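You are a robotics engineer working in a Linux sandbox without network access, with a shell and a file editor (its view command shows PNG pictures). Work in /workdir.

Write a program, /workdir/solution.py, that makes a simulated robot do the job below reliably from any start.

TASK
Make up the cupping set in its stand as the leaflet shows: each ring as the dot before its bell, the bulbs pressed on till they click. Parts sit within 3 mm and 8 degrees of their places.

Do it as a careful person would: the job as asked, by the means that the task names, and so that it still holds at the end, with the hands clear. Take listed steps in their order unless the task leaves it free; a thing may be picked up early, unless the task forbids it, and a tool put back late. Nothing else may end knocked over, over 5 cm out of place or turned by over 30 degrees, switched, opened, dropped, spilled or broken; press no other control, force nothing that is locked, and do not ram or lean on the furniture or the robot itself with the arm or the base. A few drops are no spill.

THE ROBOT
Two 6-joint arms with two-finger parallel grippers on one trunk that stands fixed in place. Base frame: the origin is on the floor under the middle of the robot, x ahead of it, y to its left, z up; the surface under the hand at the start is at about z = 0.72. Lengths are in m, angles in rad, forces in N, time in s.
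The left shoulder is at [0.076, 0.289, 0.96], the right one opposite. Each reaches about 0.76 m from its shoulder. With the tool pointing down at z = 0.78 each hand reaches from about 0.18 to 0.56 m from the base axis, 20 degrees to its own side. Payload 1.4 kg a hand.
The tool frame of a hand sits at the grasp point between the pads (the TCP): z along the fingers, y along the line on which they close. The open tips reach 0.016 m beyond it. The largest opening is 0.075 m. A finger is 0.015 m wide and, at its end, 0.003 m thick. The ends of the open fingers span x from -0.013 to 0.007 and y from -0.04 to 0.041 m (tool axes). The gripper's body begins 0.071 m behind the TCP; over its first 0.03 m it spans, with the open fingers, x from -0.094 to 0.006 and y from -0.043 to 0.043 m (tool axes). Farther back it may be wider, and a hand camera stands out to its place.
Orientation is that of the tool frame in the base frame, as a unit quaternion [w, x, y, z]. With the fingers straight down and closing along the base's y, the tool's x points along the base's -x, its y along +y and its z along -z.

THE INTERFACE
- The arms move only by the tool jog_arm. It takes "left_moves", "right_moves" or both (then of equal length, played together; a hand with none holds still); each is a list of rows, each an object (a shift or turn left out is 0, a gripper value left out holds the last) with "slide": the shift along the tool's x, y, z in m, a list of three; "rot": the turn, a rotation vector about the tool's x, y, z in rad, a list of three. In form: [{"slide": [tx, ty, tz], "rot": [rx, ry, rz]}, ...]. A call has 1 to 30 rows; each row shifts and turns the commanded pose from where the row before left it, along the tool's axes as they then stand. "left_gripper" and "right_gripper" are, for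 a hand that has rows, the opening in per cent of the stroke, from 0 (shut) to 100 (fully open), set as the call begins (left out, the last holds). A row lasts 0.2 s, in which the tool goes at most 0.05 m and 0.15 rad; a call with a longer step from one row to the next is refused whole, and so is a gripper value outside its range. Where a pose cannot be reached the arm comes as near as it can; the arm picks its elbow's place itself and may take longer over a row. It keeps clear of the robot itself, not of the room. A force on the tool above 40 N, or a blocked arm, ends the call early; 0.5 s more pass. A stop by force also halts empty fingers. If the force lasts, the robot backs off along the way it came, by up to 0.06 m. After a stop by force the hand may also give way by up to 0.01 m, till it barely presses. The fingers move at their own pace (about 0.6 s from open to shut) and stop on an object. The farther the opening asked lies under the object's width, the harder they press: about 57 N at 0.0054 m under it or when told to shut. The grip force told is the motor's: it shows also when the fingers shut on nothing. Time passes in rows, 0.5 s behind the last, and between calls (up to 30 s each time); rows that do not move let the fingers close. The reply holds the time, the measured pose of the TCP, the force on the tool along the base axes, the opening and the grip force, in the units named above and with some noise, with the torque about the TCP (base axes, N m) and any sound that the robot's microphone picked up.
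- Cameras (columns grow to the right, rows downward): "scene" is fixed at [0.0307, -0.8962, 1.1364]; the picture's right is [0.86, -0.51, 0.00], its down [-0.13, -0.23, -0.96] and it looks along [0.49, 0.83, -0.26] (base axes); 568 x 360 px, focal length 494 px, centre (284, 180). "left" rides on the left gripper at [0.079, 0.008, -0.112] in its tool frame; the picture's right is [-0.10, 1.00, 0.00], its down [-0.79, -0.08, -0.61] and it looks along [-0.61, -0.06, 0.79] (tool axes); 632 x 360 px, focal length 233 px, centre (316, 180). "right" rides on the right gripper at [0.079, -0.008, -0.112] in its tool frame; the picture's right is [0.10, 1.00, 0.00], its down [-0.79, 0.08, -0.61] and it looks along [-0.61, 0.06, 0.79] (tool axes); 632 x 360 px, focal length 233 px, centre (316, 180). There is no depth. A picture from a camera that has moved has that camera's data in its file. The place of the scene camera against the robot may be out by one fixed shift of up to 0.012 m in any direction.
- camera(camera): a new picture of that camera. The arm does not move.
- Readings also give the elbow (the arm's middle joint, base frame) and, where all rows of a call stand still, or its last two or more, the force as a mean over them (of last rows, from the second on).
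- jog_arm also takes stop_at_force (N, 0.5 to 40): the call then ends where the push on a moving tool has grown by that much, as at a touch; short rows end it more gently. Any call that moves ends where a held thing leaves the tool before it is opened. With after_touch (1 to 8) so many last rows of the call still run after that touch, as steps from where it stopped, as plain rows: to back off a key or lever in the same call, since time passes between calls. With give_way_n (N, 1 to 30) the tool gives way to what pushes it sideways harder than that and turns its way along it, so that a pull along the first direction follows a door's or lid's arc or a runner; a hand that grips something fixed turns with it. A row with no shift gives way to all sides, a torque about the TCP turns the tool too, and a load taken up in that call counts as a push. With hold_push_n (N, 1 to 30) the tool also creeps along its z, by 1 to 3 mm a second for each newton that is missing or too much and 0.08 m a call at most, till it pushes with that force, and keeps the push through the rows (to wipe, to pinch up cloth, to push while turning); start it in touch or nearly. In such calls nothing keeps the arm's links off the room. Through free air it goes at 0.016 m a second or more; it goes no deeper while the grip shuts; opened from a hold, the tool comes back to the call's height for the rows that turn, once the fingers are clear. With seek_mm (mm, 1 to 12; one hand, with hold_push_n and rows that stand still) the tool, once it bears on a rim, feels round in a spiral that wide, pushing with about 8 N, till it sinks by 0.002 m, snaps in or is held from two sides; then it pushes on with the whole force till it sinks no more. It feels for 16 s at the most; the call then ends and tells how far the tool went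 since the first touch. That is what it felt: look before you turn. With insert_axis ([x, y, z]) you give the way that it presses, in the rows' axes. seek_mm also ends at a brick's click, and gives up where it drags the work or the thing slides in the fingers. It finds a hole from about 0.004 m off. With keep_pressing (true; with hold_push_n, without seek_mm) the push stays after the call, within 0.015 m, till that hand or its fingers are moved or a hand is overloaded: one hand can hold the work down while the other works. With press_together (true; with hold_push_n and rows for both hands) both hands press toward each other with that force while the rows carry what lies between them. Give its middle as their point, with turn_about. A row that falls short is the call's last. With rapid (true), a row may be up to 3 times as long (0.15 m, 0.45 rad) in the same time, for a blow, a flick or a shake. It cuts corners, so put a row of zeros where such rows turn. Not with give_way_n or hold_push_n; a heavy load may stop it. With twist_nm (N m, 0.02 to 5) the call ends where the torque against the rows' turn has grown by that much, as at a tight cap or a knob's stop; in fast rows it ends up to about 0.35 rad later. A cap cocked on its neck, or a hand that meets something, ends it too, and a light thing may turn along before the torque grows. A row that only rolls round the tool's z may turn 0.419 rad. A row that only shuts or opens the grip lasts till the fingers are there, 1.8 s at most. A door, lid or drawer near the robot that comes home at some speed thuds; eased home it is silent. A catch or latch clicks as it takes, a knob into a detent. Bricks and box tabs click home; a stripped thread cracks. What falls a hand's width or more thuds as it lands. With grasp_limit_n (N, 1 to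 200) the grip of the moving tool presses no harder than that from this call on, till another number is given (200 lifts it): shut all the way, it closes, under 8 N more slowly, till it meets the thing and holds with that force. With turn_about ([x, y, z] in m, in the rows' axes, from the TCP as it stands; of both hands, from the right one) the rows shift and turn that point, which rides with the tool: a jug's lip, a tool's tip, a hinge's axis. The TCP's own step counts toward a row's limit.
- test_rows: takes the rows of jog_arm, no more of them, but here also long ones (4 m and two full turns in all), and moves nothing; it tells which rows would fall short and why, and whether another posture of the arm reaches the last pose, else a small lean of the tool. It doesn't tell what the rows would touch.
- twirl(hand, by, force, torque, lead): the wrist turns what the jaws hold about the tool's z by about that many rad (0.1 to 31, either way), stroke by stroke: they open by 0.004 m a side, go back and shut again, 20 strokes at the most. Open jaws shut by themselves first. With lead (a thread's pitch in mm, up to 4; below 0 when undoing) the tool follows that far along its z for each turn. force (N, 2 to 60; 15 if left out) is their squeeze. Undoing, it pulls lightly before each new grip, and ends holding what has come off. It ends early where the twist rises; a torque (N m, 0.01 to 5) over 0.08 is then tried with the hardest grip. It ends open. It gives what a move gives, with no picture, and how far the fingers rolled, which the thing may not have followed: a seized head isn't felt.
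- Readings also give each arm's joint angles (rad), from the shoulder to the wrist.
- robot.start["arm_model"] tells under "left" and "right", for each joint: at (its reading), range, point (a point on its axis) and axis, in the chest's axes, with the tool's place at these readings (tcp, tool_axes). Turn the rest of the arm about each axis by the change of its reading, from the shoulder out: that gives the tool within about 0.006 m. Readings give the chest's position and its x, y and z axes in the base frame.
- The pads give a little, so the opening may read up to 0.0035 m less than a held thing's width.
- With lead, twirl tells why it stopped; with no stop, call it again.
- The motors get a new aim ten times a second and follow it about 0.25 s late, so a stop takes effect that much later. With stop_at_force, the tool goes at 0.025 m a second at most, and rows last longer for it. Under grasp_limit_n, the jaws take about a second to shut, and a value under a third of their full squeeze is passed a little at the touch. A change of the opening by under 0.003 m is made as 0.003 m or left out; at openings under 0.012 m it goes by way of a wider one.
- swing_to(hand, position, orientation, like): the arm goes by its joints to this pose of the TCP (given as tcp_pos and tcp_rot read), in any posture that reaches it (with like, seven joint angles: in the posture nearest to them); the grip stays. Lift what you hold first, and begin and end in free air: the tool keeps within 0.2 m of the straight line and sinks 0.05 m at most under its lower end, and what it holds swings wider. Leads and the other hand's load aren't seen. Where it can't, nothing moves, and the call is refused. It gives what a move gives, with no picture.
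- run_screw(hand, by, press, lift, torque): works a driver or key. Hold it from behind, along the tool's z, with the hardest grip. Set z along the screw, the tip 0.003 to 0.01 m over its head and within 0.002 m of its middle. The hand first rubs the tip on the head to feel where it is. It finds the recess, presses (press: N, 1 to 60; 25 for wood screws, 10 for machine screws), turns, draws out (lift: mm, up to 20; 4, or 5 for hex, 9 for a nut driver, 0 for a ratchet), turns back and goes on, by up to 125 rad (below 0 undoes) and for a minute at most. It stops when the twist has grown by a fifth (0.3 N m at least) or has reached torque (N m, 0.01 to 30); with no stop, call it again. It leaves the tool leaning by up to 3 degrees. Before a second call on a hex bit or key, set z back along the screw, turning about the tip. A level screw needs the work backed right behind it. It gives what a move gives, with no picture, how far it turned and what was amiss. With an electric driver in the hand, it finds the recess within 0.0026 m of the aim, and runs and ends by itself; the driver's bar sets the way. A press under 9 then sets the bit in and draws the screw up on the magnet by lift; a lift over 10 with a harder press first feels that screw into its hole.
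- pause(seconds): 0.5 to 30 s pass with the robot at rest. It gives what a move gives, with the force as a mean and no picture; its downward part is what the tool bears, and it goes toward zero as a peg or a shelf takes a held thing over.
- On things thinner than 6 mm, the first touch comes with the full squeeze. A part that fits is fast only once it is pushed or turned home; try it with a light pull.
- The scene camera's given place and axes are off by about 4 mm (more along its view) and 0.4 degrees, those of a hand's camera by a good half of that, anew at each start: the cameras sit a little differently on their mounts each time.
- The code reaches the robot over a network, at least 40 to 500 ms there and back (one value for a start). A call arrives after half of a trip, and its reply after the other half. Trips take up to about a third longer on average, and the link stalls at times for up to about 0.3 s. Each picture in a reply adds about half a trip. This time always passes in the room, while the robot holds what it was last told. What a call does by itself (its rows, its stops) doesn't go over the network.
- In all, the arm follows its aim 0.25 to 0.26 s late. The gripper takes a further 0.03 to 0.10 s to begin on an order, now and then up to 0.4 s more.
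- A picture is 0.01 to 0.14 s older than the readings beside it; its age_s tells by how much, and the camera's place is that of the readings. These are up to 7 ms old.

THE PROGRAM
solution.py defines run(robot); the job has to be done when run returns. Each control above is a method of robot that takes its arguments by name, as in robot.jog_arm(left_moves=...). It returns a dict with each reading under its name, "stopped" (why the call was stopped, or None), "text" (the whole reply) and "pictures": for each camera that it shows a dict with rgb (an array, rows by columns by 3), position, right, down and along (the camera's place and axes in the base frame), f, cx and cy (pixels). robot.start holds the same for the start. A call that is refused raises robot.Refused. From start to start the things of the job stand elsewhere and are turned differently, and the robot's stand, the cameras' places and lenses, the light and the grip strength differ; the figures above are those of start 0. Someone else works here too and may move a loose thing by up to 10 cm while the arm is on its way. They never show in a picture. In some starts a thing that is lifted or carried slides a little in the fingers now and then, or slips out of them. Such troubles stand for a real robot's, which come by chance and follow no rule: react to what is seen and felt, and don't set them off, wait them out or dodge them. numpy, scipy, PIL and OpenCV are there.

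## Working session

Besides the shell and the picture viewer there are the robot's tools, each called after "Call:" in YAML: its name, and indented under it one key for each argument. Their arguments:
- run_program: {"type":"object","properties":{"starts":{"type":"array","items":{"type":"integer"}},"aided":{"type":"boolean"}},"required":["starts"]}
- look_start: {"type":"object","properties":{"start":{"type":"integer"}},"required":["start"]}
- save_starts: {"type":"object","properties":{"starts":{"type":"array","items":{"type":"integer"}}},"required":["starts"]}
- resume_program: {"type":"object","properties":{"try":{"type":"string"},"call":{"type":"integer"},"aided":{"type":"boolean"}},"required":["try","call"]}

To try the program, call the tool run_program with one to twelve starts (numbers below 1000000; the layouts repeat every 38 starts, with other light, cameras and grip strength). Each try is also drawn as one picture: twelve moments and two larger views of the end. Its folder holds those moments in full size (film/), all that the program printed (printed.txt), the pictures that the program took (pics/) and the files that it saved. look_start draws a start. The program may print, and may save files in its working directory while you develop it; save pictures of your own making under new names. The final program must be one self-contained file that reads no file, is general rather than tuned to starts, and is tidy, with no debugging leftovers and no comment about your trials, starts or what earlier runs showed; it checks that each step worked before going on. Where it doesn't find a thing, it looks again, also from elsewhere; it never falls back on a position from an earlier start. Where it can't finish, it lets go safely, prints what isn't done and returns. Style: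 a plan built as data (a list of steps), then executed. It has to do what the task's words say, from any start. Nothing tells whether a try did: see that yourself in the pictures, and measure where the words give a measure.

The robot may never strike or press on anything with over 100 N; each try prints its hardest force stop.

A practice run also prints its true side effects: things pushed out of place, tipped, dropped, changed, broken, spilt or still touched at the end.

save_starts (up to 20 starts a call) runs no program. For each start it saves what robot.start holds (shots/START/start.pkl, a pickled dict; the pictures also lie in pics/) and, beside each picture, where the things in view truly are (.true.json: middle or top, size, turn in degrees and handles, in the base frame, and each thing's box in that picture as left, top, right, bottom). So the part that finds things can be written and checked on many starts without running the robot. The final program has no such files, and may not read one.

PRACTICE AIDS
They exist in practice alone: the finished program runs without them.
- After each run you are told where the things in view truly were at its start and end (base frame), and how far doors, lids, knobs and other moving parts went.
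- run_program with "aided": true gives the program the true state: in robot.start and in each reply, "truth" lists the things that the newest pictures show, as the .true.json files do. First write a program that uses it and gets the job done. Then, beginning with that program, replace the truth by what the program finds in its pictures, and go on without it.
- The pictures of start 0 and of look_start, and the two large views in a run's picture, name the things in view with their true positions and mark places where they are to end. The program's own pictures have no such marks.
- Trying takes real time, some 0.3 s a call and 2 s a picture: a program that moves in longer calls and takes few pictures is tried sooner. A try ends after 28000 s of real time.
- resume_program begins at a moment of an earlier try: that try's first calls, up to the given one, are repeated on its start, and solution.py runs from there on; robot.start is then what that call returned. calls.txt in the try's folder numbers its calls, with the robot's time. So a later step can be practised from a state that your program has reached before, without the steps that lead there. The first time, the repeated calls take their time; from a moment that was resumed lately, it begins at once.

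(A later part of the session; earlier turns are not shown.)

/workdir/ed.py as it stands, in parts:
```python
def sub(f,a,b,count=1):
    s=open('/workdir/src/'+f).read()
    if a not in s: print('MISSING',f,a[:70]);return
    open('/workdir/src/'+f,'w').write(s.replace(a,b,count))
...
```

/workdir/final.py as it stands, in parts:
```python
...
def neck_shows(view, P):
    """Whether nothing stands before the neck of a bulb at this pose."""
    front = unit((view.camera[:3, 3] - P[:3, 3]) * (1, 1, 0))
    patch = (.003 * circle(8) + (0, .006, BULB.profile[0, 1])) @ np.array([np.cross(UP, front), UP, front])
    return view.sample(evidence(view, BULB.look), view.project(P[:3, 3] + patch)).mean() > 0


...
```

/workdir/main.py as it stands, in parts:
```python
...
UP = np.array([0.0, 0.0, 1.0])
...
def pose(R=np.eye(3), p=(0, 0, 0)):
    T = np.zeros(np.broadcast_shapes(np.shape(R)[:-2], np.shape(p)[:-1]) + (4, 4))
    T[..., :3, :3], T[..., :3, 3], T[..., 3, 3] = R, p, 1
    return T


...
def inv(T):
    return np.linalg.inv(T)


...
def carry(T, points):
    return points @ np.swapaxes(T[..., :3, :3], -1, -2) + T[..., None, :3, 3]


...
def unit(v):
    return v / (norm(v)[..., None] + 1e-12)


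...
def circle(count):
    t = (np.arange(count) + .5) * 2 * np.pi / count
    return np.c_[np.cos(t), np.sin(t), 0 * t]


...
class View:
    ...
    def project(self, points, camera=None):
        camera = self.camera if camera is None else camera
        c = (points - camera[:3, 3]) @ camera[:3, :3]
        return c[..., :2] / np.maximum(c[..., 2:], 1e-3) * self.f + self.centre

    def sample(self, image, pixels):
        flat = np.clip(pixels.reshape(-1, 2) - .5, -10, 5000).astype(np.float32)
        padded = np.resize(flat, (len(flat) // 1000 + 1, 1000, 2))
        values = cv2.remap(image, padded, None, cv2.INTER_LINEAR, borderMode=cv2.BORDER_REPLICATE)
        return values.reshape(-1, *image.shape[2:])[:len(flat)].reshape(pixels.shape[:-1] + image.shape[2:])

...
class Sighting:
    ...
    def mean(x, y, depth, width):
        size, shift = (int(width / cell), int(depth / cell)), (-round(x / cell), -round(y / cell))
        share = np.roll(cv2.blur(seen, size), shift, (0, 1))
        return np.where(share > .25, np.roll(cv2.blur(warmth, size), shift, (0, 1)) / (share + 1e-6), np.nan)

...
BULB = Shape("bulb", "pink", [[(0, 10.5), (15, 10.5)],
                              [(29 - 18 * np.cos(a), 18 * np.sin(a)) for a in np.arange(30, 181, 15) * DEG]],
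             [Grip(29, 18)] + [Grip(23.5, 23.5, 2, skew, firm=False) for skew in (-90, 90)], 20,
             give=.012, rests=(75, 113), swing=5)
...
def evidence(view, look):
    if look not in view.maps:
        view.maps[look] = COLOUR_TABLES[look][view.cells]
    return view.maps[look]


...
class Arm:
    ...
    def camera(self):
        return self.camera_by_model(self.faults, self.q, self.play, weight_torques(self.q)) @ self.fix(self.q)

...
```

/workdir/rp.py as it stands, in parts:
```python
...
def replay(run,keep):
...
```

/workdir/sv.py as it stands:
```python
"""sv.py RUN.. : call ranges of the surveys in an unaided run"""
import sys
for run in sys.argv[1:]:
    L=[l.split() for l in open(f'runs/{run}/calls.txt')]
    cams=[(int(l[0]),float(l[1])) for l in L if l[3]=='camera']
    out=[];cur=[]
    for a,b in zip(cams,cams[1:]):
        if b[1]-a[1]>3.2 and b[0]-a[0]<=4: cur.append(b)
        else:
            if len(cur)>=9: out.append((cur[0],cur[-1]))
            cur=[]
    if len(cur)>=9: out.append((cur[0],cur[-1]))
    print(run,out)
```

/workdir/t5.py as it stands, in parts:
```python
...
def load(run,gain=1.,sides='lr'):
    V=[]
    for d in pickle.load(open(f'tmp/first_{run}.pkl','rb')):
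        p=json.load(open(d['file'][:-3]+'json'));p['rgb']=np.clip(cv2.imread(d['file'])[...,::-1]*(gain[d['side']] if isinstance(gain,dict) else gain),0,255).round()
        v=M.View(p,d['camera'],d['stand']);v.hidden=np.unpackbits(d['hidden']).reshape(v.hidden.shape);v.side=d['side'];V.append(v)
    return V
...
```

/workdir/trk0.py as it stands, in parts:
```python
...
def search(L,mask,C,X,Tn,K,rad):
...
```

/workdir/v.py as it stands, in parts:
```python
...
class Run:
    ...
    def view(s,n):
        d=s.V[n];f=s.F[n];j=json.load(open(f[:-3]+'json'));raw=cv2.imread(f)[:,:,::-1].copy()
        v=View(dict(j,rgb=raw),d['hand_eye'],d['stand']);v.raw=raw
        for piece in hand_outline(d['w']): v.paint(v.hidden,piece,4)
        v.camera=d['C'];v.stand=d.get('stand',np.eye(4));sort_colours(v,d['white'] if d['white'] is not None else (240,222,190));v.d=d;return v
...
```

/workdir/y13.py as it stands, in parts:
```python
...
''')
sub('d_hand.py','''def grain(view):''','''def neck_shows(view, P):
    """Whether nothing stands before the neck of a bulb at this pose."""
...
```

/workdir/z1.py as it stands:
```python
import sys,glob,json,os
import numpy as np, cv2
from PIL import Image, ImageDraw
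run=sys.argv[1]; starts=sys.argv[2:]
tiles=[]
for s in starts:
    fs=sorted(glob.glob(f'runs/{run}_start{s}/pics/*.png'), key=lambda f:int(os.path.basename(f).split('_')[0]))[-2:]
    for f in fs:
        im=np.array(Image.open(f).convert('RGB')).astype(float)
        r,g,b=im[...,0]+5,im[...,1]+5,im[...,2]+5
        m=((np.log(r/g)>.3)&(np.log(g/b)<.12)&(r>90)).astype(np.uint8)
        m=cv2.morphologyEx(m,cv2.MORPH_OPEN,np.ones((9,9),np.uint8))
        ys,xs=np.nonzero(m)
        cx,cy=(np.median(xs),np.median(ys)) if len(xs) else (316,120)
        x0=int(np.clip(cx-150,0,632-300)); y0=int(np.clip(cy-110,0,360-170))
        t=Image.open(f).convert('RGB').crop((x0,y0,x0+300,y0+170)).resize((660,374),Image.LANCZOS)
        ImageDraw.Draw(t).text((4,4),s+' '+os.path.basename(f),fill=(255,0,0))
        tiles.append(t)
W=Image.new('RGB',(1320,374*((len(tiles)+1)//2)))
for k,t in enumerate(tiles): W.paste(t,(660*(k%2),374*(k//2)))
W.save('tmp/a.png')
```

```bash
cd /workdir && cat y12.py; cat y11.py | head -30; grep -c "doesn't sit" runs/0[23]*/out.txt runs/0[23]*/printed.txt 2>/dev/null | grep -v ":0"
```

```text
from v import *
import re
def neck(view,P):
    towards=unit((view.camera[:3,3]-P[:3,3])*(1,1,0))
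    points=P[:3,3]+BULB.profile[0,1]*towards+.006*UP+.003*circle(8)@np.array([UP,np.cross(UP,towards),towards])
    px=view.project(points)
    return view.sample(evidence(view,'pink'),px).mean(),view.open_at(px).mean()
out=[]
for d in sorted(glob.glob('runs/032_*')):
    R=Run(d[5:])
    for l in open(d+'/out.txt'):
        m=re.search(r'^(\d+) .* bears \[(.*?)\]',l)
        if m:
            n=int(m.group(1));w=R.V[n]
            if w['held']=='bulb':
                P=w['C']@inv(w['hand_eye'])@w['in_hand']
                if P[2,3]>.78: out.append((*np.round(neck(R.view(n),P),2),d[5:],n,-float(m.group(2).split()[2])))
for o in sorted(out)[:12]: print(*o)
print(len(out))
D=pickle.load(open('tmp/v125.pkl','rb'))
vs=[D[606]];spot=np.array([-.191,.2475,.72])
for views in (vs,[D[606],D[608]],best_views([D[c] for c in D if c<30],spot,5)):
    sights=[(v,v.hidden) for v in views]
    print([(round(angle_between(P[:3,2],UP)/DEG),round(float(s),2)) for st in likeliest_poses(BULB,spot,views) for P,s in [fit_resting(BULB,st,sights)]])
for c in (633,635,644,646,657,659): print(c,neck(D[c],pose(p=carry(D[c].tool,np.array([[.0268,.0014,.020]]))[0])))
from ed import *
sub('c_sight.py','''    """The pose of a part on the ground and how well it matches. It stands flat unless the views say otherwise."""''','''    """The pose of a part on the ground and how well it matches. It rests as usual unless the views say otherwise."""''')
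sub('c_sight.py','''    if tilt > 50 * DEG:
        return P, score
''','''    if tilt > 50 * DEG:
        change, tilting = min(np.array(shape.rests) * DEG - tilt, key=abs), np.r_[0, 0, 0, unit(np.cross(UP, P[:3, 2]))]
        if not level_around(carry(P, shape.balls()[0]), .004, stand).all():
            return P, score - .2 * abs(change)
        start = moved(P, Part(shape, P).middle(), change * tilting)
        lying = fitted(start, loose(doubt, .3) + 1e6 * np.outer(tilting, tilting), True)
        return max(lying, (P, score - .2), key=lambda fit: fit[1])
''')
sub('c_parts.py','''    swing: float = 30''','''    rests: tuple = (90,)  # the tilts at which it can lie on level ground, in degrees
    swing: float = 30''')
sub('c_parts.py','''35, blank=((.0015, .006),))''','''35, rests=tuple(range(90, 125)), blank=((.0015, .006),))''')
sub('c_parts.py','''for skew in (-20, 20)], 50)''','''for skew in (-20, 20)], 50, rests=(73,))''')
sub('c_parts.py','''for skew in (-90, 90)], 20, give=.012, swing=5)''','''for skew in (-90, 90)], 20,
             give=.012, rests=(75, 113), swing=5)''')
runs/032_start92/out.txt:2
runs/031_start101/printed.txt:1
runs/031_start103/printed.txt:1
runs/032_start92/printed.txt:2
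runs/033_start125/printed.txt:1
```

```bash
cd /workdir && cat > z12.py <<'EOF'
from v import *
import re
np.set_printoptions(precision=2,suppress=True,linewidth=170)
def neck(view,P,white):
    front = unit((view.camera[:3, 3] - P[:3, 3]) * (1, 1, 0))
    patch = (.003 * circle(8) + (0, .006, BULB.profile[0, 1])) @ np.array([np.cross(UP, front), UP, front])
    px=view.project(P[:3,3]+patch)
    rgb=view.sample(view.rgb,px).mean(0)
    col=np.log((rgb+5)/(white+5))@np.float32([(1, 0, 1 / 3), (-1, 1, 1 / 3), (0, -1, 1 / 3)])
    e=[view.sample(evidence(view,k),px) for k in ('pink','brown')]
    return np.r_[e[0].mean(),e[1].mean(),np.maximum(*e).mean(),col,np.degrees(np.arcsin(unit(view.camera[:3,3]-P[:3,3])[2]))]
out=[]
for d in sorted(glob.glob('runs/03[029]_*')+glob.glob('runs/040_*')+glob.glob('runs/02[68]_*')):
    R=Run(d[5:])
    for l in open(d+'/out.txt'):
        m=re.search(r'^(\d+) .* bears \[(.*?)\]',l)
        if m:
            n=int(m.group(1));w=R.V[n]
            if w['held']=='bulb' and -float(m.group(2).split()[2])<4.5:
                P=w['C']@inv(w['hand_eye'])@w['in_hand']
                if P[2,3]>.78: out.append((neck(R.view(n),P,w['white']),d[5:],n,-float(m.group(2).split()[2])))
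for o in sorted(out,key=lambda o:o[0][0])[:14]: print(*o)
A=np.array([o[0] for o in out]);print(len(out),'min',A.min(0),'max',A.max(0))
for o in sorted(out,key=lambda o:o[0][3])[:5]: print(*o)
D=pickle.load(open('tmp/v125.pkl','rb'))
for c in (633,635,644,646,657,659): print(c,neck(D[c],pose(p=carry(D[c].tool,np.array([[.0268,.0014,.020]]))[0]),D[c].white))
EOF
python z12.py
```

```text
Traceback (most recent call last):
  File "/workdir/z12.py", line 21, in <module>
    if P[2,3]>.78: out.append((neck(R.view(n),P,w['white']),d[5:],n,-float(m.group(2).split()[2])))
                                    ~~~~~~^^^
  File "/workdir/v.py", line 10, in view
    d=s.V[n];f=s.F[n];j=json.load(open(f[:-3]+'json'));raw=cv2.imread(f)[:,:,::-1].copy()
               ~~~^^^
KeyError: 470
```

```bash
cd /workdir && sed -i "s/if w\['held'\]=='bulb' and/if n in R.F and w['held']=='bulb' and/" z12.py && python z12.py
```

```text
[-0.57 -0.78 -0.57  0.04 -0.1  -0.71 -5.1 ] 032_start92 642 3.2
[-0.1   0.1   0.49  0.33  0.04 -1.41 60.01] 040_start73 548 2.9
[ 0.66 -0.66  0.66  0.44 -0.01 -1.4  55.3 ] 032_start73 553 3.4
[ 0.7  -0.7   0.7   0.41 -0.01 -1.36 55.81] 040_start73 658 2.1
[ 0.72 -0.72  0.72  0.39 -0.03 -1.39 55.34] 040_start111 558 2.0
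[ 0.77 -0.77  0.77  0.41 -0.02 -1.33 56.26] 039_start73 733 2.3
[ 0.77 -0.77  0.77  0.39 -0.03 -1.34 59.68] 032_start73 506 3.6
[ 0.84 -0.84  0.84  0.38 -0.02 -1.25 59.56] 039_start73 681 2.8
[ 0.84 -0.84  0.84  0.41 -0.04 -1.3  62.73] 040_start111 520 2.8
[ 0.87 -0.88  0.87  0.34 -0.07 -0.79 22.13] 032_start92 903 -1.1
[ 0.89 -0.96  0.89  0.37 -0.17 -1.11 72.24] 040_start107 624 1.9
[ 0.93 -0.95  0.93  0.35  0.02 -0.56 16.49] 032_start44 588 1.8
[ 0.97 -0.97  0.97  0.39 -0.04 -1.17 64.31] 032_start112 525 2.9
[ 0.98 -0.98  0.98  0.43 -0.02 -0.98 25.66] 032_start112 454 1.8
83 min [ -0.57  -1.    -0.57   0.04  -0.17  -1.41 -12.14] max [ 1.    0.1   1.    0.46  0.04 -0.19 89.05]
[-0.57 -0.78 -0.57  0.04 -0.1  -0.71 -5.1 ] 032_start92 642 3.2
[ 1.   -1.    1.    0.33 -0.14 -0.2  87.56] 032_start44 482 2.1
[ 1.   -1.    1.    0.33 -0.16 -0.19 87.13] 032_start101 584 2.0
[-0.1   0.1   0.49  0.33  0.04 -1.41 60.01] 040_start73 548 2.9
[ 1.   -1.    1.    0.33 -0.16 -0.19 87.55] 032_start101 625 1.2
633 [-0.09 -0.77 -0.09  0.19 -0.03 -0.82  3.28]
635 [-0.23 -0.72 -0.23  0.16 -0.04 -0.78  3.39]
644 [-0.15 -0.78 -0.15  0.16 -0.04 -0.75  2.58]
646 [-0.4  -0.71 -0.37  0.14 -0.04 -0.86  1.99]
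657 [-0.45 -0.85 -0.43  0.1  -0.06 -0.84  2.27]
659 [-0.72 -0.78 -0.67  0.06 -0.07 -0.82  2.44]
```

```bash
cd /workdir && cat > tmp/edit3.py <<'EOF'
from ed import sub
sub('d_hand.py', '''    """Whether nothing stands before the neck of a bulb at this pose."""''',
    '''    """Whether nothing stands before the neck of a bulb at this pose. In the bulb's shade the neck looks brown."""''')
sub('d_hand.py', '''    return view.sample(evidence(view, BULB.look), view.project(P[:3, 3] + patch)).mean() > 0
''', '''    rubber = np.maximum(evidence(view, BULB.look), evidence(view, "brown"))
    return view.sample(rubber, view.project(P[:3, 3] + patch)).mean() > 0
''')
EOF
PYTHONPATH=. python tmp/edit3.py && python build.py && python lint.py; cat > tmp/q.py <<'EOF'
from rp import *
W,V=replay('037_start144',lambda c:c<40 or 520<c<=552)
v=V[-1]
px=np.array([322,191])+3*M.circle(8)[:,:2]
e=[v.sample(M.evidence(v,k),px) for k in('pink','brown')]
print(v.call,e[0].mean(),np.maximum(*e).mean())
EOF
PYTHONPATH=. python tmp/q.py; cp final.py solution.py; cp final.py final_041.py; rm -rf src_041; cp -r src src_041; diff final_037.py final_041.py; awk 'length>120' solution.py | wc -l
```

```text
unused def run
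927c927
<     """Whether nothing stands before the neck of a bulb at this pose."""
---
>     """Whether nothing stands before the neck of a bulb at this pose. In the bulb's shade the neck looks brown."""
930c930,931
<     return view.sample(evidence(view, BULB.look), view.project(P[:3, 3] + patch)).mean() > 0
---
>     rubber = np.maximum(evidence(view, BULB.look), evidence(view, "brown"))
>     return view.sample(rubber, view.project(P[:3, 3] + patch)).mean() > 0
990a992
> FRICTION = 4  # N; in free air the joints' friction seldom reads as more upward force than this
1032c1034
<         self.width = reply[self.side + "_width"]
---
>         self.width, self.force = reply[self.side + "_width"], np.array(reply[self.side + "_contact_force"])
1243a1246
>         """Edges on till the point is this near its goal; less near, the harder the hand bears on something."""
1245,1246c1248,1249
<             miss = self.miss(goal, point)
<             if norm(miss[:2]) < sideways and abs(miss[2]) < upright:
---
>             miss, allowance = self.miss(goal, point), .0005 * max(0, self.force[2] - FRICTION)
>             if norm(miss[:2]) < sideways + allowance and abs(miss[2]) < upright + allowance:
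1249a1253,1258
>     def ease_off(self):
>         """Gives way to what the hand bears on, since its friction keeps a light grip from shutting."""
>         for _ in range(10):
>             if self.force[2] > FRICTION:
>                 self.jog([shifted(self.command, .002 * unit(self.force))], rest=1)
> 
1836a1846
>         arm.ease_off()
0Traceback (most recent call last):
  File "/workdir/tmp/q.py", line 1, in <module>
    from rp import *
  File "/workdir/rp.py", line 2, in <module>
    import sys,glob,json,pickle,numpy as np,cv2,main as M
ModuleNotFoundError: No module named 'cv2'
```

```bash
cd /workdir && cp tmp/q.py z13.py && python z13.py && cmp solution.py final_041.py && python -c "import solution; print('imports')"
```

```text
552 0.19005597 0.22351125
imports
```

```bash
cd /workdir && cat >> z13.py <<'EOF'
np.set_printoptions(precision=2)
for dy in (-4,-2,0,2,4):
    p=px*(1,.7)+(0,191*.3+dy)
    r=v.sample(np.maximum(M.evidence(v,'pink'),M.evidence(v,'brown')),p)
    rgb=v.sample(v.rgb,p).mean(0)
    print(dy,v.sample(M.evidence(v,'pink'),p).mean().round(2),r.mean().round(2),(r>0).mean(),np.log((rgb+5)/(v.white+5))@np.float32([(1, 0, 1 / 3), (-1, 1, 1 / 3), (0, -1, 1 / 3)]))
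EOF
python z13.py; sed -i 's/np.r_\[e\[0\].mean(),e\[1\].mean(),/np.r_[e[0].mean(),(view.sample(np.maximum(evidence(view,"pink"),evidence(view,"brown")),px)>0).mean(),/' z12.py && python z12.py | sed -n '1,6p;15p;21,26p'
```

```text
552 0.19005597 0.22351125
-4 0.66 0.66 1.0 [ 0.41 -0.04 -1.4 ]
-2 0.36 0.36 1.0 [ 0.45  0.02 -1.51]
0 0.18 0.19 1.0 [ 0.47  0.05 -1.57]
2 -0.04 0.14 1.0 [ 0.49  0.08 -1.61]
4 -0.37 0.28 1.0 [ 0.38  0.07 -1.49]
[-0.57  0.   -0.57  0.04 -0.1  -0.71 -5.1 ] 032_start92 642 3.2
[-0.1   1.    0.49  0.33  0.04 -1.41 60.01] 040_start73 548 2.9
[ 0.66  1.    0.66  0.44 -0.01 -1.4  55.3 ] 032_start73 553 3.4
[ 0.7   1.    0.7   0.41 -0.01 -1.36 55.81] 040_start73 658 2.1
[ 0.72  1.    0.72  0.39 -0.03 -1.39 55.34] 040_start111 558 2.0
[ 0.77  1.    0.77  0.41 -0.02 -1.33 56.26] 039_start73 733 2.3
83 min [ -0.57   0.    -0.57   0.04  -0.17  -1.41 -12.14] max [ 1.    1.    1.    0.46  0.04 -0.19 89.05]
633 [-0.09  0.5  -0.09  0.19 -0.03 -0.82  3.28]
635 [-0.23  0.5  -0.23  0.16 -0.04 -0.78  3.39]
644 [-0.15  0.5  -0.15  0.16 -0.04 -0.75  2.58]
646 [-0.4   0.25 -0.37  0.14 -0.04 -0.86  1.99]
657 [-0.45  0.25 -0.43  0.1  -0.06 -0.84  2.27]
659 [-0.72  0.12 -0.67  0.06 -0.07 -0.82  2.44]
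```

```bash
cd /workdir && cat > tmp/edit4.py <<'EOF'
from ed import sub
sub('d_hand.py', '''    return view.sample(rubber, view.project(P[:3, 3] + patch)).mean() > 0
''', '''    return np.mean(view.sample(rubber, view.project(P[:3, 3] + patch)) > 0) > .7
''')
EOF
PYTHONPATH=. python tmp/edit4.py && python build.py && python lint.py; cp final.py solution.py; cp final.py final_041.py; rm -rf src_041; cp -r src src_041; python -c "import solution; print('imports')"; sed -n 926,932p solution.py; grep -nE "open\(|pickle|np\.load|imread|imwrite|truth|note\(|import " solution.py
```

```text
unused def run
imports
def neck_shows(view, P):
    """Whether nothing stands before the neck of a bulb at this pose. In the bulb's shade the neck looks brown."""
    front = unit((view.camera[:3, 3] - P[:3, 3]) * (1, 1, 0))
    patch = (.003 * circle(8) + (0, .006, BULB.profile[0, 1])) @ np.array([np.cross(UP, front), UP, front])
    rubber = np.maximum(evidence(view, BULB.look), evidence(view, "brown"))
    return np.mean(view.sample(rubber, view.project(P[:3, 3] + patch)) > 0) > .7

7:import contextlib
8:import copy
9:import functools
10:import itertools
11:from dataclasses import dataclass
13:import cv2
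14:import numpy as np
15:from scipy.optimize import linear_sum_assignment
16:from scipy.spatial.transform import Rotation
1013:    """Moves one arm, and learns from pictures of the stand how its readings differ from the truth."""
```

Call:
run_program:
  starts: [154,155,156,157,158,159,160,161,162,163,164,165]

```text
start 154: the program ran to its end; ended at 1325 s after 812 calls; force stops 0; side effects: none; picture: runs/041_start154/film.png
truly, at the start (base frame, m): tiny cupping bell middle [0.513, 0.208, 0.759], turned -69.0 degrees; size ring middle [0.432, 0.237, 0.733], turned -40.0 degrees; small cupping bell middle [0.697, 0.1, 0.759], turned -71.0 degrees; size ring middle [0.366, -0.07, 0.725], turned 7.0 degrees; medium cupping bell middle [0.684, -0.028, 0.759], turned -80.0 degrees; size ring middle [0.367, -0.224, 0.725], turned 57.0 degrees; large cupping bell middle [0.528, -0.16, 0.759], turned -90.0 degrees; size ring middle [0.366, 0.011, 0.725], turned -70.0 degrees; glide oil bottle middle [0.605, -0.168, 0.771], turned 27.0 degrees; jade mushroom middle [0.608, 0.237, 0.753], turned 117.0 degrees; suction bulb middle [0.345, 0.186, 0.736], turned -147.0 degrees; suction bulb middle [0.431, 0.351, 0.736], turned 81.0 degrees; suction bulb middle [0.452, -0.105, 0.751], turned -90.0 degrees; suction bulb middle [0.391, -0.214, 0.736], turned 17.0 degrees; green toner plug middle [0.442, -0.497, 0.726], turned 90.0 degrees; blue toner plug middle [0.442, -0.454, 0.726], turned 90.0 degrees
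truly, at the end (base frame, m): tiny cupping bell middle [0.536, 0.148, 0.775], turned -75.0 degrees; size ring middle [0.536, 0.148, 0.788], turned 60.0 degrees; small cupping bell middle [0.537, 0.087, 0.775], turned -40.0 degrees; size ring middle [0.537, 0.087, 0.788], turned 64.0 degrees; medium cupping bell middle [0.537, 0.019, 0.775], turned -67.0 degrees; size ring middle [0.536, 0.018, 0.789], turned 49.0 degrees; large cupping bell middle [0.537, -0.057, 0.775], turned -76.0 degrees; size ring middle [0.537, -0.057, 0.789], turned 35.0 degrees; glide oil bottle middle [0.603, 0.109, 0.779], turned 49.0 degrees; jade mushroom middle [0.602, -0.02, 0.761], turned 66.0 degrees; suction bulb middle [0.536, 0.148, 0.818], turned 133.0 degrees; suction bulb middle [0.537, 0.087, 0.818], turned 133.0 degrees; suction bulb middle [0.537, -0.057, 0.818], turned -81.0 degrees; suction bulb middle [0.537, 0.019, 0.818], turned 70.0 degrees; orange toner plug middle [0.442, -0.412, 0.726], turned 90.0 degrees; red toner plug middle [0.442, -0.369, 0.726], turned 90.0 degrees
setback: a pose is out of reach

start 155: the program ran to its end; ended at 1195 s after 743 calls; force stops 0; side effects: none; picture: runs/041_start155/film.png
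truly, at the start (base frame, m): tiny cupping bell middle [0.525, 0.24, 0.759], turned -90.0 degrees; size ring middle [0.372, 0.083, 0.725], turned 94.0 degrees; small cupping bell middle [0.679, 0.123, 0.759], turned -8.0 degrees; size ring middle [0.403, -0.104, 0.73], turned -163.0 degrees; medium cupping bell middle [0.671, 0.041, 0.759], turned 167.0 degrees; size ring middle [0.367, 0.017, 0.725], turned -95.0 degrees; large cupping bell middle [0.528, -0.16, 0.759], turned -90.0 degrees; size ring middle [0.417, 0.011, 0.733], turned 20.0 degrees; glide oil bottle middle [0.667, -0.047, 0.771], turned -150.0 degrees; jade mushroom middle [0.652, 0.258, 0.753], turned -122.0 degrees; suction bulb middle [0.354, 0.248, 0.736], turned 166.0 degrees; suction bulb middle [0.507, 0.349, 0.736], turned 59.0 degrees; suction bulb middle [0.452, -0.105, 0.751], turned -90.0 degrees; suction bulb middle [0.445, -0.245, 0.736], turned -133.0 degrees; yellow toner plug middle [0.442, -0.284, 0.726], turned 90.0 degrees; purple toner plug middle [0.442, -0.327, 0.726], turned 90.0 degrees
truly, at the end (base frame, m): tiny cupping bell middle [0.538, 0.149, 0.775], turned -105.0 degrees; size ring middle [0.537, 0.149, 0.788], turned 21.0 degrees; small cupping bell middle [0.538, 0.087, 0.775], turned 38.0 degrees; size ring middle [0.537, 0.087, 0.788], turned -34.0 degrees; medium cupping bell middle [0.536, 0.02, 0.775], turned 152.0 degrees; size ring middle [0.536, 0.019, 0.789], turned -173.0 degrees; large cupping bell middle [0.536, -0.057, 0.775], turned -80.0 degrees; size ring middle [0.537, -0.056, 0.789], turned -166.0 degrees; glide oil bottle middle [0.603, 0.111, 0.779], turned -136.0 degrees; jade mushroom middle [0.602, -0.02, 0.761], turned -144.0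 degrees; suction bulb middle [0.538, 0.087, 0.818], turned 137.0 degrees; suction bulb middle [0.538, 0.149, 0.818], turned 137.0 degrees; suction bulb middle [0.536, -0.057, 0.818], turned -89.0 degrees; suction bulb middle [0.536, 0.02, 0.818], turned -108.0 degrees; orange toner plug middle [0.442, -0.412, 0.726], turned 90.0 degrees; red toner plug middle [0.442, -0.369, 0.726], turned 90.0 degrees

start 156: the program ran to its end; ended at 1239 s after 870 calls; force stops 0; side effects: none; picture: runs/041_start156/film.png
truly, at the start (base frame, m): tiny cupping bell middle [0.518, 0.208, 0.734], turned 14.0 degrees; size ring middle [0.366, 0.011, 0.725], turned -109.0 degrees; small cupping bell middle [0.709, 0.107, 0.759], turned 180.0 degrees; size ring middle [0.356, -0.273, 0.725], turned 11.0 degrees; medium cupping bell middle [0.657, -0.284, 0.759], turned 98.0 degrees; size ring middle [0.403, -0.336, 0.73], turned 71.0 degrees; large cupping bell middle [0.528, -0.31, 0.759], turned -90.0 degrees; size ring middle [0.354, -0.169, 0.725], turned 160.0 degrees; glide oil bottle middle [0.697, -0.19, 0.771], turned 135.0 degrees; jade mushroom middle [0.684, -0.062, 0.753], turned 117.0 degrees; suction bulb middle [0.334, 0.159, 0.736], turned 178.0 degrees; suction bulb middle [0.36, 0.072, 0.736], turned 180.0 degrees; suction bulb middle [0.47, -0.168, 0.744], turned 63.0 degrees; suction bulb middle [0.452, -0.325, 0.751], turned -90.0 degrees; yellow toner plug middle [0.442, -0.434, 0.726], turned 90.0 degrees; cupping stand middle [0.56, -0.11, 0.74], turned -90.0 degrees
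truly, at the end (base frame, m): tiny cupping bell middle [0.536, -0.002, 0.775], turned 100.0 degrees; size ring middle [0.535, -0.002, 0.788], turned -106.0 degrees; small cupping bell middle [0.536, -0.063, 0.775], turned 113.0 degrees; size ring middle [0.536, -0.063, 0.788], turned -78.0 degrees; medium cupping bell middle [0.536, -0.132, 0.775], turned 109.0 degrees; size ring middle [0.536, -0.132, 0.789], turned -164.0 degrees; large cupping bell middle [0.536, -0.208, 0.775], turned -75.0 degrees; size ring middle [0.536, -0.208, 0.789], turned -126.0 degrees; glide oil bottle middle [0.602, -0.04, 0.779], turned 149.0 degrees; suction bulb middle [0.536, -0.002, 0.818], turned 130.0 degrees; suction bulb middle [0.536, -0.063, 0.818], turned 135.0 degrees; suction bulb middle [0.536, -0.132, 0.818], turned 68.0 degrees; suction bulb middle [0.536, -0.208, 0.818], turned -83.0 degrees; yellow toner plug middle [0.442, -0.434, 0.726], turned 90.0 degrees; purple toner plug middle [0.442, -0.477, 0.726], turned 90.0 degrees; red toner plug middle [0.442, -0.519, 0.726], turned 90.0 degrees

start 157: the program ran to its end; ended at 1280 s after 687 calls; force stops 0; side effects: none; picture: runs/041_start157/film.png
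truly, at the start (base frame, m): tiny cupping bell middle [0.525, 0.29, 0.759], turned -90.0 degrees; size ring middle [0.367, 0.281, 0.725], turned -45.0 degrees; small cupping bell middle [0.597, 0.29, 0.759], turned -90.0 degrees; size ring middle [0.4, 0.02, 0.729], turned -132.0 degrees; medium cupping bell middle [0.696, 0.081, 0.759], turned -123.0 degrees; size ring middle [0.33, -0.198, 0.725], turned -155.0 degrees; large cupping bell middle [0.558, -0.157, 0.759], turned 39.0 degrees; size ring middle [0.37, -0.147, 0.725], turned 13.0 degrees; glide oil bottle middle [0.699, -0.088, 0.771], turned 35.0 degrees; jade mushroom middle [0.669, 0.249, 0.753], turned -5.0 degrees; suction bulb middle [0.357, 0.21, 0.736], turned 36.0 degrees; suction bulb middle [0.491, 0.366, 0.736], turned -136.0 degrees; suction bulb middle [0.452, -0.055, 0.751], turned -90.0 degrees; suction bulb middle [0.452, -0.125, 0.751], turned -90.0 degrees; green toner plug middle [0.442, -0.447, 0.726], turned 90.0 degrees; blue toner plug middle [0.442, -0.404, 0.726], turned 90.0 degrees
truly, at the end (base frame, m): tiny cupping bell middle [0.536, 0.199, 0.775], turned -110.0 degrees; size ring middle [0.537, 0.2, 0.788], turned -133.0 degrees; small cupping bell middle [0.535, 0.138, 0.775], turned -75.0 degrees; size ring middle [0.534, 0.138, 0.788], turned 117.0 degrees; medium cupping bell middle [0.535, 0.07, 0.775], turned -133.0 degrees; size ring middle [0.534, 0.069, 0.789], turned -126.0 degrees; large cupping bell middle [0.536, -0.006, 0.775], turned 54.0 degrees; size ring middle [0.535, -0.006, 0.789], turned 19.0 degrees; glide oil bottle middle [0.601, 0.161, 0.779], turned 95.0 degrees; jade mushroom middle [0.602, 0.031, 0.761], turned -35.0 degrees; suction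 bulb middle [0.536, 0.199, 0.818], turned 103.0 degrees; suction bulb middle [0.535, 0.138, 0.818], turned 166.0 degrees; suction bulb middle [0.535, 0.07, 0.818], turned -75.0 degrees; suction bulb middle [0.536, -0.006, 0.818], turned -83.0 degrees; blue toner plug middle [0.442, -0.404, 0.726], turned 90.0 degrees; green toner plug middle [0.442, -0.447, 0.726], turned 90.0 degrees

start 158: the program ran to its end; ended at 1220 s after 686 calls; force stops 0; side effects: none; picture: runs/041_start158/film.png
truly, at the start (base frame, m): tiny cupping bell middle [0.475, 0.09, 0.759], turned -90.0 degrees; size ring middle [0.309, 0.087, 0.725], turned 57.0 degrees; small cupping bell middle [0.537, 0.069, 0.759], turned -157.0 degrees; size ring middle [0.32, -0.156, 0.725], turned 84.0 degrees; medium cupping bell middle [0.636, -0.227, 0.759], turned 148.0 degrees; size ring middle [0.277, -0.209, 0.725], turned -11.0 degrees; large cupping bell middle [0.512, -0.308, 0.759], turned -111.0 degrees; size ring middle [0.386, -0.136, 0.735], turned -49.0 degrees; glide oil bottle middle [0.644, -0.084, 0.771], turned -38.0 degrees; jade mushroom middle [0.621, 0.008, 0.753], turned -103.0 degrees; suction bulb middle [0.381, 0.088, 0.744], turned -76.0 degrees; suction bulb middle [0.386, 0.005, 0.744], turned -177.0 degrees; suction bulb middle [0.402, -0.255, 0.751], turned -90.0 degrees; suction bulb middle [0.388, -0.407, 0.736], turned -154.0 degrees; yellow toner plug middle [0.392, -0.434, 0.726], turned 90.0 degrees; cupping stand middle [0.51, -0.11, 0.74], turned -90.0 degrees
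truly, at the end (base frame, m): tiny cupping bell middle [0.486, -0.003, 0.775], turned -97.0 degrees; size ring middle [0.486, -0.003, 0.788], turned -53.0 degrees; small cupping bell middle [0.486, -0.064, 0.775], turned -179.0 degrees; size ring middle [0.486, -0.063, 0.788], turned 175.0 degrees; medium cupping bell middle [0.486, -0.132, 0.775], turned 150.0 degrees; size ring middle [0.486, -0.132, 0.789], turned 0.0 degrees; large cupping bell middle [0.487, -0.206, 0.775], turned -95.0 degrees; size ring middle [0.487, -0.206, 0.789], turned -29.0 degrees; glide oil bottle middle [0.553, -0.041, 0.779], turned -30.0 degrees; jade mushroom middle [0.553, -0.171, 0.761], turned -118.0 degrees; suction bulb middle [0.486, -0.003, 0.818], turned -168.0 degrees; suction bulb middle [0.486, -0.064, 0.818], turned 95.0 degrees; suction bulb middle [0.486, -0.132, 0.818], turned -82.0 degrees; suction bulb middle [0.487, -0.206, 0.818], turned 105.0 degrees; yellow toner plug middle [0.392, -0.434, 0.726], turned 90.0 degrees; purple toner plug middle [0.392, -0.477, 0.726], turned 90.0 degrees

start 159: the program ran to its end; ended at 1486 s after 733 calls; force stops 0; side effects: none; picture: runs/041_start159/film.png
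truly, at the start (base frame, m): tiny cupping bell middle [0.548, 0.263, 0.734], turned 41.0 degrees; size ring middle [0.354, 0.084, 0.73], turned -153.0 degrees; small cupping bell middle [0.626, 0.101, 0.759], turned 60.0 degrees; size ring middle [0.296, -0.161, 0.725], turned -174.0 degrees; medium cupping bell middle [0.646, -0.189, 0.759], turned -100.0 degrees; size ring middle [0.327, -0.352, 0.725], turned 67.0 degrees; large cupping bell middle [0.485, -0.299, 0.759], turned -96.0 degrees; size ring middle [0.322, -0.297, 0.725], turned 37.0 degrees; glide oil bottle middle [0.64, -0.095, 0.771], turned 73.0 degrees; jade mushroom middle [0.632, 0.029, 0.753], turned 95.0 degrees; suction bulb middle [0.297, 0.035, 0.736], turned 103.0 degrees; suction bulb middle [0.297, 0.127, 0.736], turned 93.0 degrees; suction bulb middle [0.402, -0.205, 0.751], turned -90.0 degrees; suction bulb middle [0.402, -0.275, 0.751], turned -90.0 degrees; cupping stand middle [0.51, -0.06, 0.74], turned -90.0 degrees; yellow toner plug middle [0.392, -0.384, 0.726], turned 90.0 degrees
truly, at the end (base frame, m): tiny cupping bell middle [0.488, 0.049, 0.775], turned -93.0 degrees; size ring middle [0.488, 0.048, 0.788], turned 72.0 degrees; small cupping bell middle [0.486, -0.013, 0.775], turned 71.0 degrees; size ring middle [0.485, -0.013, 0.788], turned 85.0 degrees; medium cupping bell middle [0.486, -0.081, 0.775], turned -92.0 degrees; size ring middle [0.485, -0.081, 0.789], turned 20.0 degrees; large cupping bell middle [0.485, -0.156, 0.775], turned -75.0 degrees; size ring middle [0.485, -0.156, 0.789], turned 49.0 degrees; glide oil bottle middle [0.553, 0.009, 0.779], turned 120.0 degrees; jade mushroom middle [0.552, -0.12, 0.761], turned 112.0 degrees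; suction bulb middle [0.486, -0.013, 0.818], turned 151.0 degrees; suction bulb middle [0.488, 0.049, 0.818], turned 113.0 degrees; suction bulb middle [0.486, -0.081, 0.818], turned -53.0 degrees; suction bulb middle [0.485, -0.156, 0.818], turned -90.0 degrees; yellow toner plug middle [0.392, -0.384, 0.726], turned 90.0 degrees; purple toner plug middle [0.392, -0.427, 0.726], turned 90.0 degrees
setback: stopped in row 5 (right hand): the held thing left the tool; the commanded pose is now the measured one

start 160: the program ran to its end; ended at 1005 s after 662 calls; force stops 0; side effects: none; picture: runs/041_start160/film.png
truly, at the start (base frame, m): tiny cupping bell middle [0.554, 0.307, 0.759], turned -58.0 degrees; size ring middle [0.361, 0.165, 0.725], turned 155.0 degrees; small cupping bell middle [0.67, 0.086, 0.759], turned 147.0 degrees; size ring middle [0.402, 0.051, 0.73], turned 113.0 degrees; medium cupping bell middle [0.623, -0.122, 0.759], turned 92.0 degrees; size ring middle [0.312, 0.011, 0.725], turned 102.0 degrees; large cupping bell middle [0.533, -0.159, 0.759], turned -71.0 degrees; size ring middle [0.335, 0.08, 0.725], turned -114.0 degrees; glide oil bottle middle [0.703, -0.092, 0.771], turned -137.0 degrees; jade mushroom middle [0.688, 0.216, 0.753], turned 28.0 degrees; suction bulb middle [0.451, 0.383, 0.736], turned 121.0 degrees; suction bulb middle [0.341, 0.232, 0.736], turned 128.0 degrees; suction bulb middle [0.452, -0.055, 0.751], turned -90.0 degrees; suction bulb middle [0.452, -0.125, 0.751], turned -90.0 degrees; green toner plug middle [0.442, -0.447, 0.726], turned 90.0 degrees; blue toner plug middle [0.442, -0.404, 0.726], turned 90.0 degrees
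truly, at the end (base frame, m): tiny cupping bell middle [0.535, 0.197, 0.775], turned -89.0 degrees; size ring middle [0.535, 0.197, 0.788], turned 90.0 degrees; small cupping bell middle [0.536, 0.137, 0.775], turned 153.0 degrees; size ring middle [0.535, 0.137, 0.788], turned -10.0 degrees; medium cupping bell middle [0.535, 0.068, 0.775], turned 117.0 degrees; size ring middle [0.535, 0.068, 0.789], turned 13.0 degrees; large cupping bell middle [0.536, -0.007, 0.775], turned -61.0 degrees; size ring middle [0.536, -0.007, 0.789], turned -98.0 degrees; glide oil bottle middle [0.602, 0.159, 0.779], turned -107.0 degrees; jade mushroom middle [0.603, 0.029, 0.761], turned 6.0 degrees; suction bulb middle [0.535, 0.197, 0.818], turned 133.0 degrees; suction bulb middle [0.536, 0.137, 0.818], turned -176.0 degrees; suction bulb middle [0.535, 0.068, 0.818], turned -74.0 degrees; suction bulb middle [0.536, -0.007, 0.818], turned -82.0 degrees; blue toner plug middle [0.442, -0.404, 0.726], turned 90.0 degrees; orange toner plug middle [0.442, -0.362, 0.726], turned 90.0 degrees

start 161: the program ran to its end; ended at 2025 s after 922 calls; force stops 0; side effects: none; picture: runs/041_start161/film.png
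truly, at the start (base frame, m): tiny cupping bell middle [0.494, 0.076, 0.759], turned 163.0 degrees; size ring middle [0.361, 0.026, 0.733], turned -67.0 degrees; small cupping bell middle [0.547, 0.09, 0.759], turned -90.0 degrees; size ring middle [0.323, -0.196, 0.725], turned 176.0 degrees; medium cupping bell middle [0.636, -0.045, 0.759], turned 28.0 degrees; size ring middle [0.302, -0.077, 0.725], turned 110.0 degrees; large cupping bell middle [0.51, -0.343, 0.759], turned 24.0 degrees; size ring middle [0.281, -0.144, 0.725], turned -54.0 degrees; glide oil bottle middle [0.627, -0.17, 0.771], turned 39.0 degrees; jade mushroom middle [0.631, 0.039, 0.753], turned -25.0 degrees; suction bulb middle [0.422, -0.043, 0.744], turned -18.0 degrees; suction bulb middle [0.392, 0.196, 0.736], turned 38.0 degrees; suction bulb middle [0.402, -0.255, 0.751], turned -90.0 degrees; suction bulb middle [0.402, -0.325, 0.751], turned -90.0 degrees; purple face towel middle [0.45, 0.326, 0.743], its own corners [[0.378, 0.404, 0.728], [0.372, 0.247, 0.739], [0.514, 0.255, 0.753], [0.466, 0.382, 0.763]], 29% lying open; white towel dish middle [0.45, 0.325, 0.74], turned -90.0 degrees
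truly, at the end (base frame, m): tiny cupping bell middle [0.483, -0.003, 0.775], turned 150.0 degrees; size ring middle [0.482, -0.003, 0.788], turned -45.0 degrees; small cupping bell middle [0.483, -0.065, 0.775], turned -108.0 degrees; size ring middle [0.483, -0.065, 0.788], turned 108.0 degrees; medium cupping bell middle [0.483, -0.132, 0.775], turned 15.0 degrees; size ring middle [0.483, -0.133, 0.789], turned 112.0 degrees; large cupping bell middle [0.485, -0.209, 0.775], turned 47.0 degrees; size ring middle [0.485, -0.209, 0.789], turned -98.0 degrees; glide oil bottle middle [0.551, -0.041, 0.779], turned 54.0 degrees; jade mushroom middle [0.551, -0.171, 0.761], turned 156.0 degrees; suction bulb middle [0.483, -0.065, 0.818], turned -57.0 degrees; suction bulb middle [0.483, -0.003, 0.818], turned -109.0 degrees; suction bulb middle [0.485, -0.209, 0.818], turned -97.0 degrees; suction bulb middle [0.483, -0.132, 0.818], turned -58.0 degrees; yellow toner plug middle [0.392, -0.434, 0.726], turned 90.0 degrees; purple toner plug middle [0.392, -0.477, 0.726], turned 90.0 degrees
setback: the mushroom has been moved
setback: the mushroom doesn't sit in its place

start 162: the program ran to its end; ended at 1151 s after 670 calls; force stops 0; side effects: none; picture: runs/041_start162/film.png
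truly, at the start (base frame, m): tiny cupping bell middle [0.493, 0.175, 0.759], turned -120.0 degrees; size ring middle [0.291, 0.129, 0.725], turned -109.0 degrees; small cupping bell middle [0.651, 0.013, 0.759], turned 27.0 degrees; size ring middle [0.314, -0.03, 0.725], turned -113.0 degrees; medium cupping bell middle [0.57, -0.216, 0.759], turned 171.0 degrees; size ring middle [0.354, -0.094, 0.73], turned 80.0 degrees; large cupping bell middle [0.475, -0.234, 0.759], turned -36.0 degrees; size ring middle [0.363, 0.01, 0.733], turned -54.0 degrees; glide oil bottle middle [0.637, -0.229, 0.771], turned 28.0 degrees; jade mushroom middle [0.623, 0.162, 0.753], turned 79.0 degrees; suction bulb middle [0.318, 0.277, 0.736], turned -16.0 degrees; suction bulb middle [0.369, 0.199, 0.743], turned -147.0 degrees; suction bulb middle [0.402, -0.155, 0.751], turned -90.0 degrees; suction bulb middle [0.402, -0.225, 0.751], turned -90.0 degrees; green toner plug middle [0.392, -0.547, 0.726], turned 90.0 degrees; blue toner plug middle [0.392, -0.504, 0.726], turned 90.0 degrees
truly, at the end (base frame, m): tiny cupping bell middle [0.487, 0.097, 0.775], turned -134.0 degrees; size ring middle [0.487, 0.097, 0.788], turned -11.0 degrees; small cupping bell middle [0.486, 0.037, 0.775], turned 10.0 degrees; size ring middle [0.487, 0.037, 0.788], turned 13.0 degrees; medium cupping bell middle [0.487, -0.032, 0.775], turned -166.0 degrees; size ring middle [0.487, -0.032, 0.789], turned -6.0 degrees; large cupping bell middle [0.487, -0.107, 0.775], turned 10.0 degrees; size ring middle [0.486, -0.107, 0.789], turned -16.0 degrees; glide oil bottle middle [0.554, 0.06, 0.779], turned 58.0 degrees; jade mushroom middle [0.553, -0.07, 0.761], turned 65.0 degrees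; suction bulb middle [0.487, 0.097, 0.818], turned 78.0 degrees; suction bulb middle [0.486, 0.037, 0.818], turned 165.0 degrees; suction bulb middle [0.487, -0.032, 0.818], turned -82.0 degrees; suction bulb middle [0.487, -0.107, 0.818], turned -76.0 degrees; red toner plug middle [0.392, -0.419, 0.726], turned 90.0 degrees; purple toner plug middle [0.392, -0.377, 0.726], turned 90.0 degrees
setback: the small bell has been moved

start 163: the program ran to its end; ended at 1162 s after 718 calls; force stops 0; side effects: none; picture: runs/041_start163/film.png
truly, at the start (base frame, m): tiny cupping bell middle [0.52, 0.23, 0.759], turned 5.0 degrees; size ring middle [0.294, 0.127, 0.725], turned 11.0 degrees; small cupping bell middle [0.617, 0.023, 0.759], turned -146.0 degrees; size ring middle [0.335, -0.183, 0.725], turned 0.0 degrees; medium cupping bell middle [0.634, -0.051, 0.759], turned -20.0 degrees; size ring middle [0.306, -0.036, 0.725], turned 123.0 degrees; large cupping bell middle [0.478, -0.21, 0.759], turned -90.0 degrees; size ring middle [0.369, -0.081, 0.733], turned 122.0 degrees; glide oil bottle middle [0.619, -0.12, 0.771], turned -70.0 degrees; jade mushroom middle [0.614, 0.115, 0.753], turned -4.0 degrees; suction bulb middle [0.319, 0.237, 0.736], turned -119.0 degrees; suction bulb middle [0.363, 0.11, 0.742], turned 180.0 degrees; suction bulb middle [0.402, -0.155, 0.751], turned -90.0 degrees; suction bulb middle [0.402, -0.225, 0.751], turned -90.0 degrees; yellow toner plug middle [0.392, -0.334, 0.726], turned 90.0 degrees; purple face towel middle [0.45, 0.426, 0.743], its own corners [[0.378, 0.504, 0.728], [0.372, 0.347, 0.739], [0.514, 0.355, 0.753], [0.466, 0.482, 0.763]], 29% lying open
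truly, at the end (base frame, m): tiny cupping bell middle [0.486, 0.098, 0.775], turned -16.0 degrees; size ring middle [0.486, 0.098, 0.788], turned 95.0 degrees; small cupping bell middle [0.486, 0.037, 0.775], turned -118.0 degrees; size ring middle [0.486, 0.037, 0.788], turned -173.0 degrees; medium cupping bell middle [0.486, -0.033, 0.775], turned -44.0 degrees; size ring middle [0.486, -0.032, 0.789], turned -12.0 degrees; large cupping bell middle [0.486, -0.107, 0.775], turned -50.0 degrees; size ring middle [0.486, -0.107, 0.789], turned 41.0 degrees; glide oil bottle middle [0.552, 0.059, 0.779], turned -48.0 degrees; jade mushroom middle [0.553, -0.07, 0.761], turned -11.0 degrees; suction bulb middle [0.486, 0.098, 0.818], turned 139.0 degrees; suction bulb middle [0.486, 0.037, 0.818], turned 150.0 degrees; suction bulb middle [0.486, -0.033, 0.818], turned -84.0 degrees; suction bulb middle [0.486, -0.107, 0.818], turned -75.0 degrees; red toner plug middle [0.392, -0.419, 0.726], turned 90.0 degrees; purple toner plug middle [0.392, -0.377, 0.726], turned 90.0 degrees

start 164: the program ran to its end; ended at 1096 s after 661 calls; force stops 0; side effects: none; picture: runs/041_start164/film.png
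truly, at the start (base frame, m): tiny cupping bell middle [0.46, 0.168, 0.759], turned 81.0 degrees; size ring middle [0.324, 0.158, 0.725], turned 76.0 degrees; small cupping bell middle [0.618, -0.061, 0.759], turned 158.0 degrees; size ring middle [0.398, -0.1, 0.735], turned -45.0 degrees; medium cupping bell middle [0.617, -0.122, 0.759], turned -177.0 degrees; size ring middle [0.312, -0.051, 0.725], turned -87.0 degrees; large cupping bell middle [0.478, -0.21, 0.759], turned -90.0 degrees; size ring middle [0.294, -0.1, 0.725], turned -29.0 degrees; glide oil bottle middle [0.555, -0.18, 0.771], turned 6.0 degrees; jade mushroom middle [0.648, 0.06, 0.753], turned -153.0 degrees; suction bulb middle [0.361, 0.288, 0.736], turned -53.0 degrees; suction bulb middle [0.298, 0.091, 0.736], turned 98.0 degrees; suction bulb middle [0.402, -0.155, 0.751], turned -90.0 degrees; suction bulb middle [0.402, -0.225, 0.751], turned -90.0 degrees; cupping stand middle [0.51, -0.01, 0.74], turned -90.0 degrees; parts board middle [0.515, -0.01, 0.73], turned -90.0 degrees
truly, at the end (base frame, m): tiny cupping bell middle [0.486, 0.097, 0.775], turned 72.0 degrees; size ring middle [0.486, 0.098, 0.788], turned 17.0 degrees; small cupping bell middle [0.486, 0.037, 0.775], turned 169.0 degrees; size ring middle [0.486, 0.037, 0.788], turned 164.0 degrees; medium cupping bell middle [0.487, -0.033, 0.775], turned -165.0 degrees; size ring middle [0.487, -0.033, 0.789], turned 171.0 degrees; large cupping bell middle [0.486, -0.107, 0.775], turned -104.0 degrees; size ring middle [0.486, -0.107, 0.789], turned -86.0 degrees; glide oil bottle middle [0.553, 0.059, 0.779], turned 28.0 degrees; jade mushroom middle [0.553, -0.071, 0.761], turned -167.0 degrees; suction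 bulb middle [0.486, 0.097, 0.818], turned 84.0 degrees; suction bulb middle [0.486, 0.037, 0.818], turned 152.0 degrees; suction bulb middle [0.487, -0.033, 0.818], turned -82.0 degrees; suction bulb middle [0.486, -0.107, 0.818], turned -82.0 degrees; red toner plug middle [0.392, -0.419, 0.726], turned 90.0 degrees; purple toner plug middle [0.392, -0.377, 0.726], turned 90.0 degrees

start 165: the program ran to its end; ended at 1444 s after 784 calls; force stops 0; side effects: none; picture: runs/041_start165/film.png
truly, at the start (base frame, m): tiny cupping bell middle [0.533, 0.254, 0.734], turned -179.0 degrees; size ring middle [0.365, 0.088, 0.725], turned -35.0 degrees; small cupping bell middle [0.675, 0.107, 0.759], turned -107.0 degrees; size ring middle [0.326, -0.086, 0.725], turned -135.0 degrees; medium cupping bell middle [0.691, -0.234, 0.759], turned 118.0 degrees; size ring middle [0.358, -0.181, 0.725], turned -48.0 degrees; large cupping bell middle [0.528, -0.26, 0.759], turned -90.0 degrees; size ring middle [0.363, -0.034, 0.725], turned -73.0 degrees; glide oil bottle middle [0.708, -0.078, 0.771], turned -87.0 degrees; jade mushroom middle [0.703, -0.018, 0.753], turned -78.0 degrees; suction bulb middle [0.349, 0.035, 0.736], turned 176.0 degrees; suction bulb middle [0.344, 0.229, 0.736], turned 118.0 degrees; suction bulb middle [0.452, -0.205, 0.751], turned -90.0 degrees; suction bulb middle [0.496, -0.341, 0.736], turned -70.0 degrees; cupping stand middle [0.56, -0.06, 0.74], turned -90.0 degrees; parts board middle [0.565, -0.06, 0.73], turned -90.0 degrees
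truly, at the end (base frame, m): tiny cupping bell middle [0.537, 0.048, 0.775], turned -39.0 degrees; size ring middle [0.537, 0.048, 0.788], turned 66.0 degrees; small cupping bell middle [0.536, -0.014, 0.775], turned -75.0 degrees; size ring middle [0.536, -0.013, 0.788], turned -22.0 degrees; medium cupping bell middle [0.536, -0.082, 0.775], turned 133.0 degrees; size ring middle [0.537, -0.082, 0.789], turned -155.0 degrees; large cupping bell middle [0.537, -0.156, 0.775], turned -81.0 degrees; size ring middle [0.537, -0.156, 0.789], turned -6.0 degrees; glide oil bottle middle [0.604, 0.01, 0.779], turned -73.0 degrees; jade mushroom middle [0.603, -0.121, 0.761], turned -84.0 degrees; suction bulb middle [0.537, 0.048, 0.818], turned 149.0 degrees; suction bulb middle [0.536, -0.014, 0.818], turned 126.0 degrees; suction bulb middle [0.537, -0.156, 0.818], turned -90.0 degrees; suction bulb middle [0.536, -0.082, 0.818], turned -117.0 degrees; yellow toner plug middle [0.442, -0.384, 0.726], turned 90.0 degrees; purple toner plug middle [0.442, -0.427, 0.726], turned 90.0 degrees
setback: the small bell has been moved
```

```bash
cd /workdir; python z1.py 041 154 155 156 157 && cp tmp/a.png tmp/b.png && python z1.py 041 158 159 160 161 && cp tmp/a.png tmp/c.png && python z1.py 041 162 163 164 165 && cp tmp/a.png tmp/d.png; python sv.py 041_start154 041_start159 041_start161 041_start162 041_start165
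```

```text
041_start154 [((5, 10.6), (36, 120.5)), ((207, 370.3), (233, 459.8))]
041_start159 [((5, 14.1), (43, 144.4)), ((86, 223.2), (120, 344.0))]
041_start161 [((5, 14.7), (39, 141.2)), ((132, 328.1), (202, 580.6)), ((226, 624.7), (273, 788.3))]
041_start162 [((5, 12.7), (65, 225.3))]
041_start165 [((5, 12.3), (35, 119.7)), ((238, 449.6), (277, 590.6))]
```

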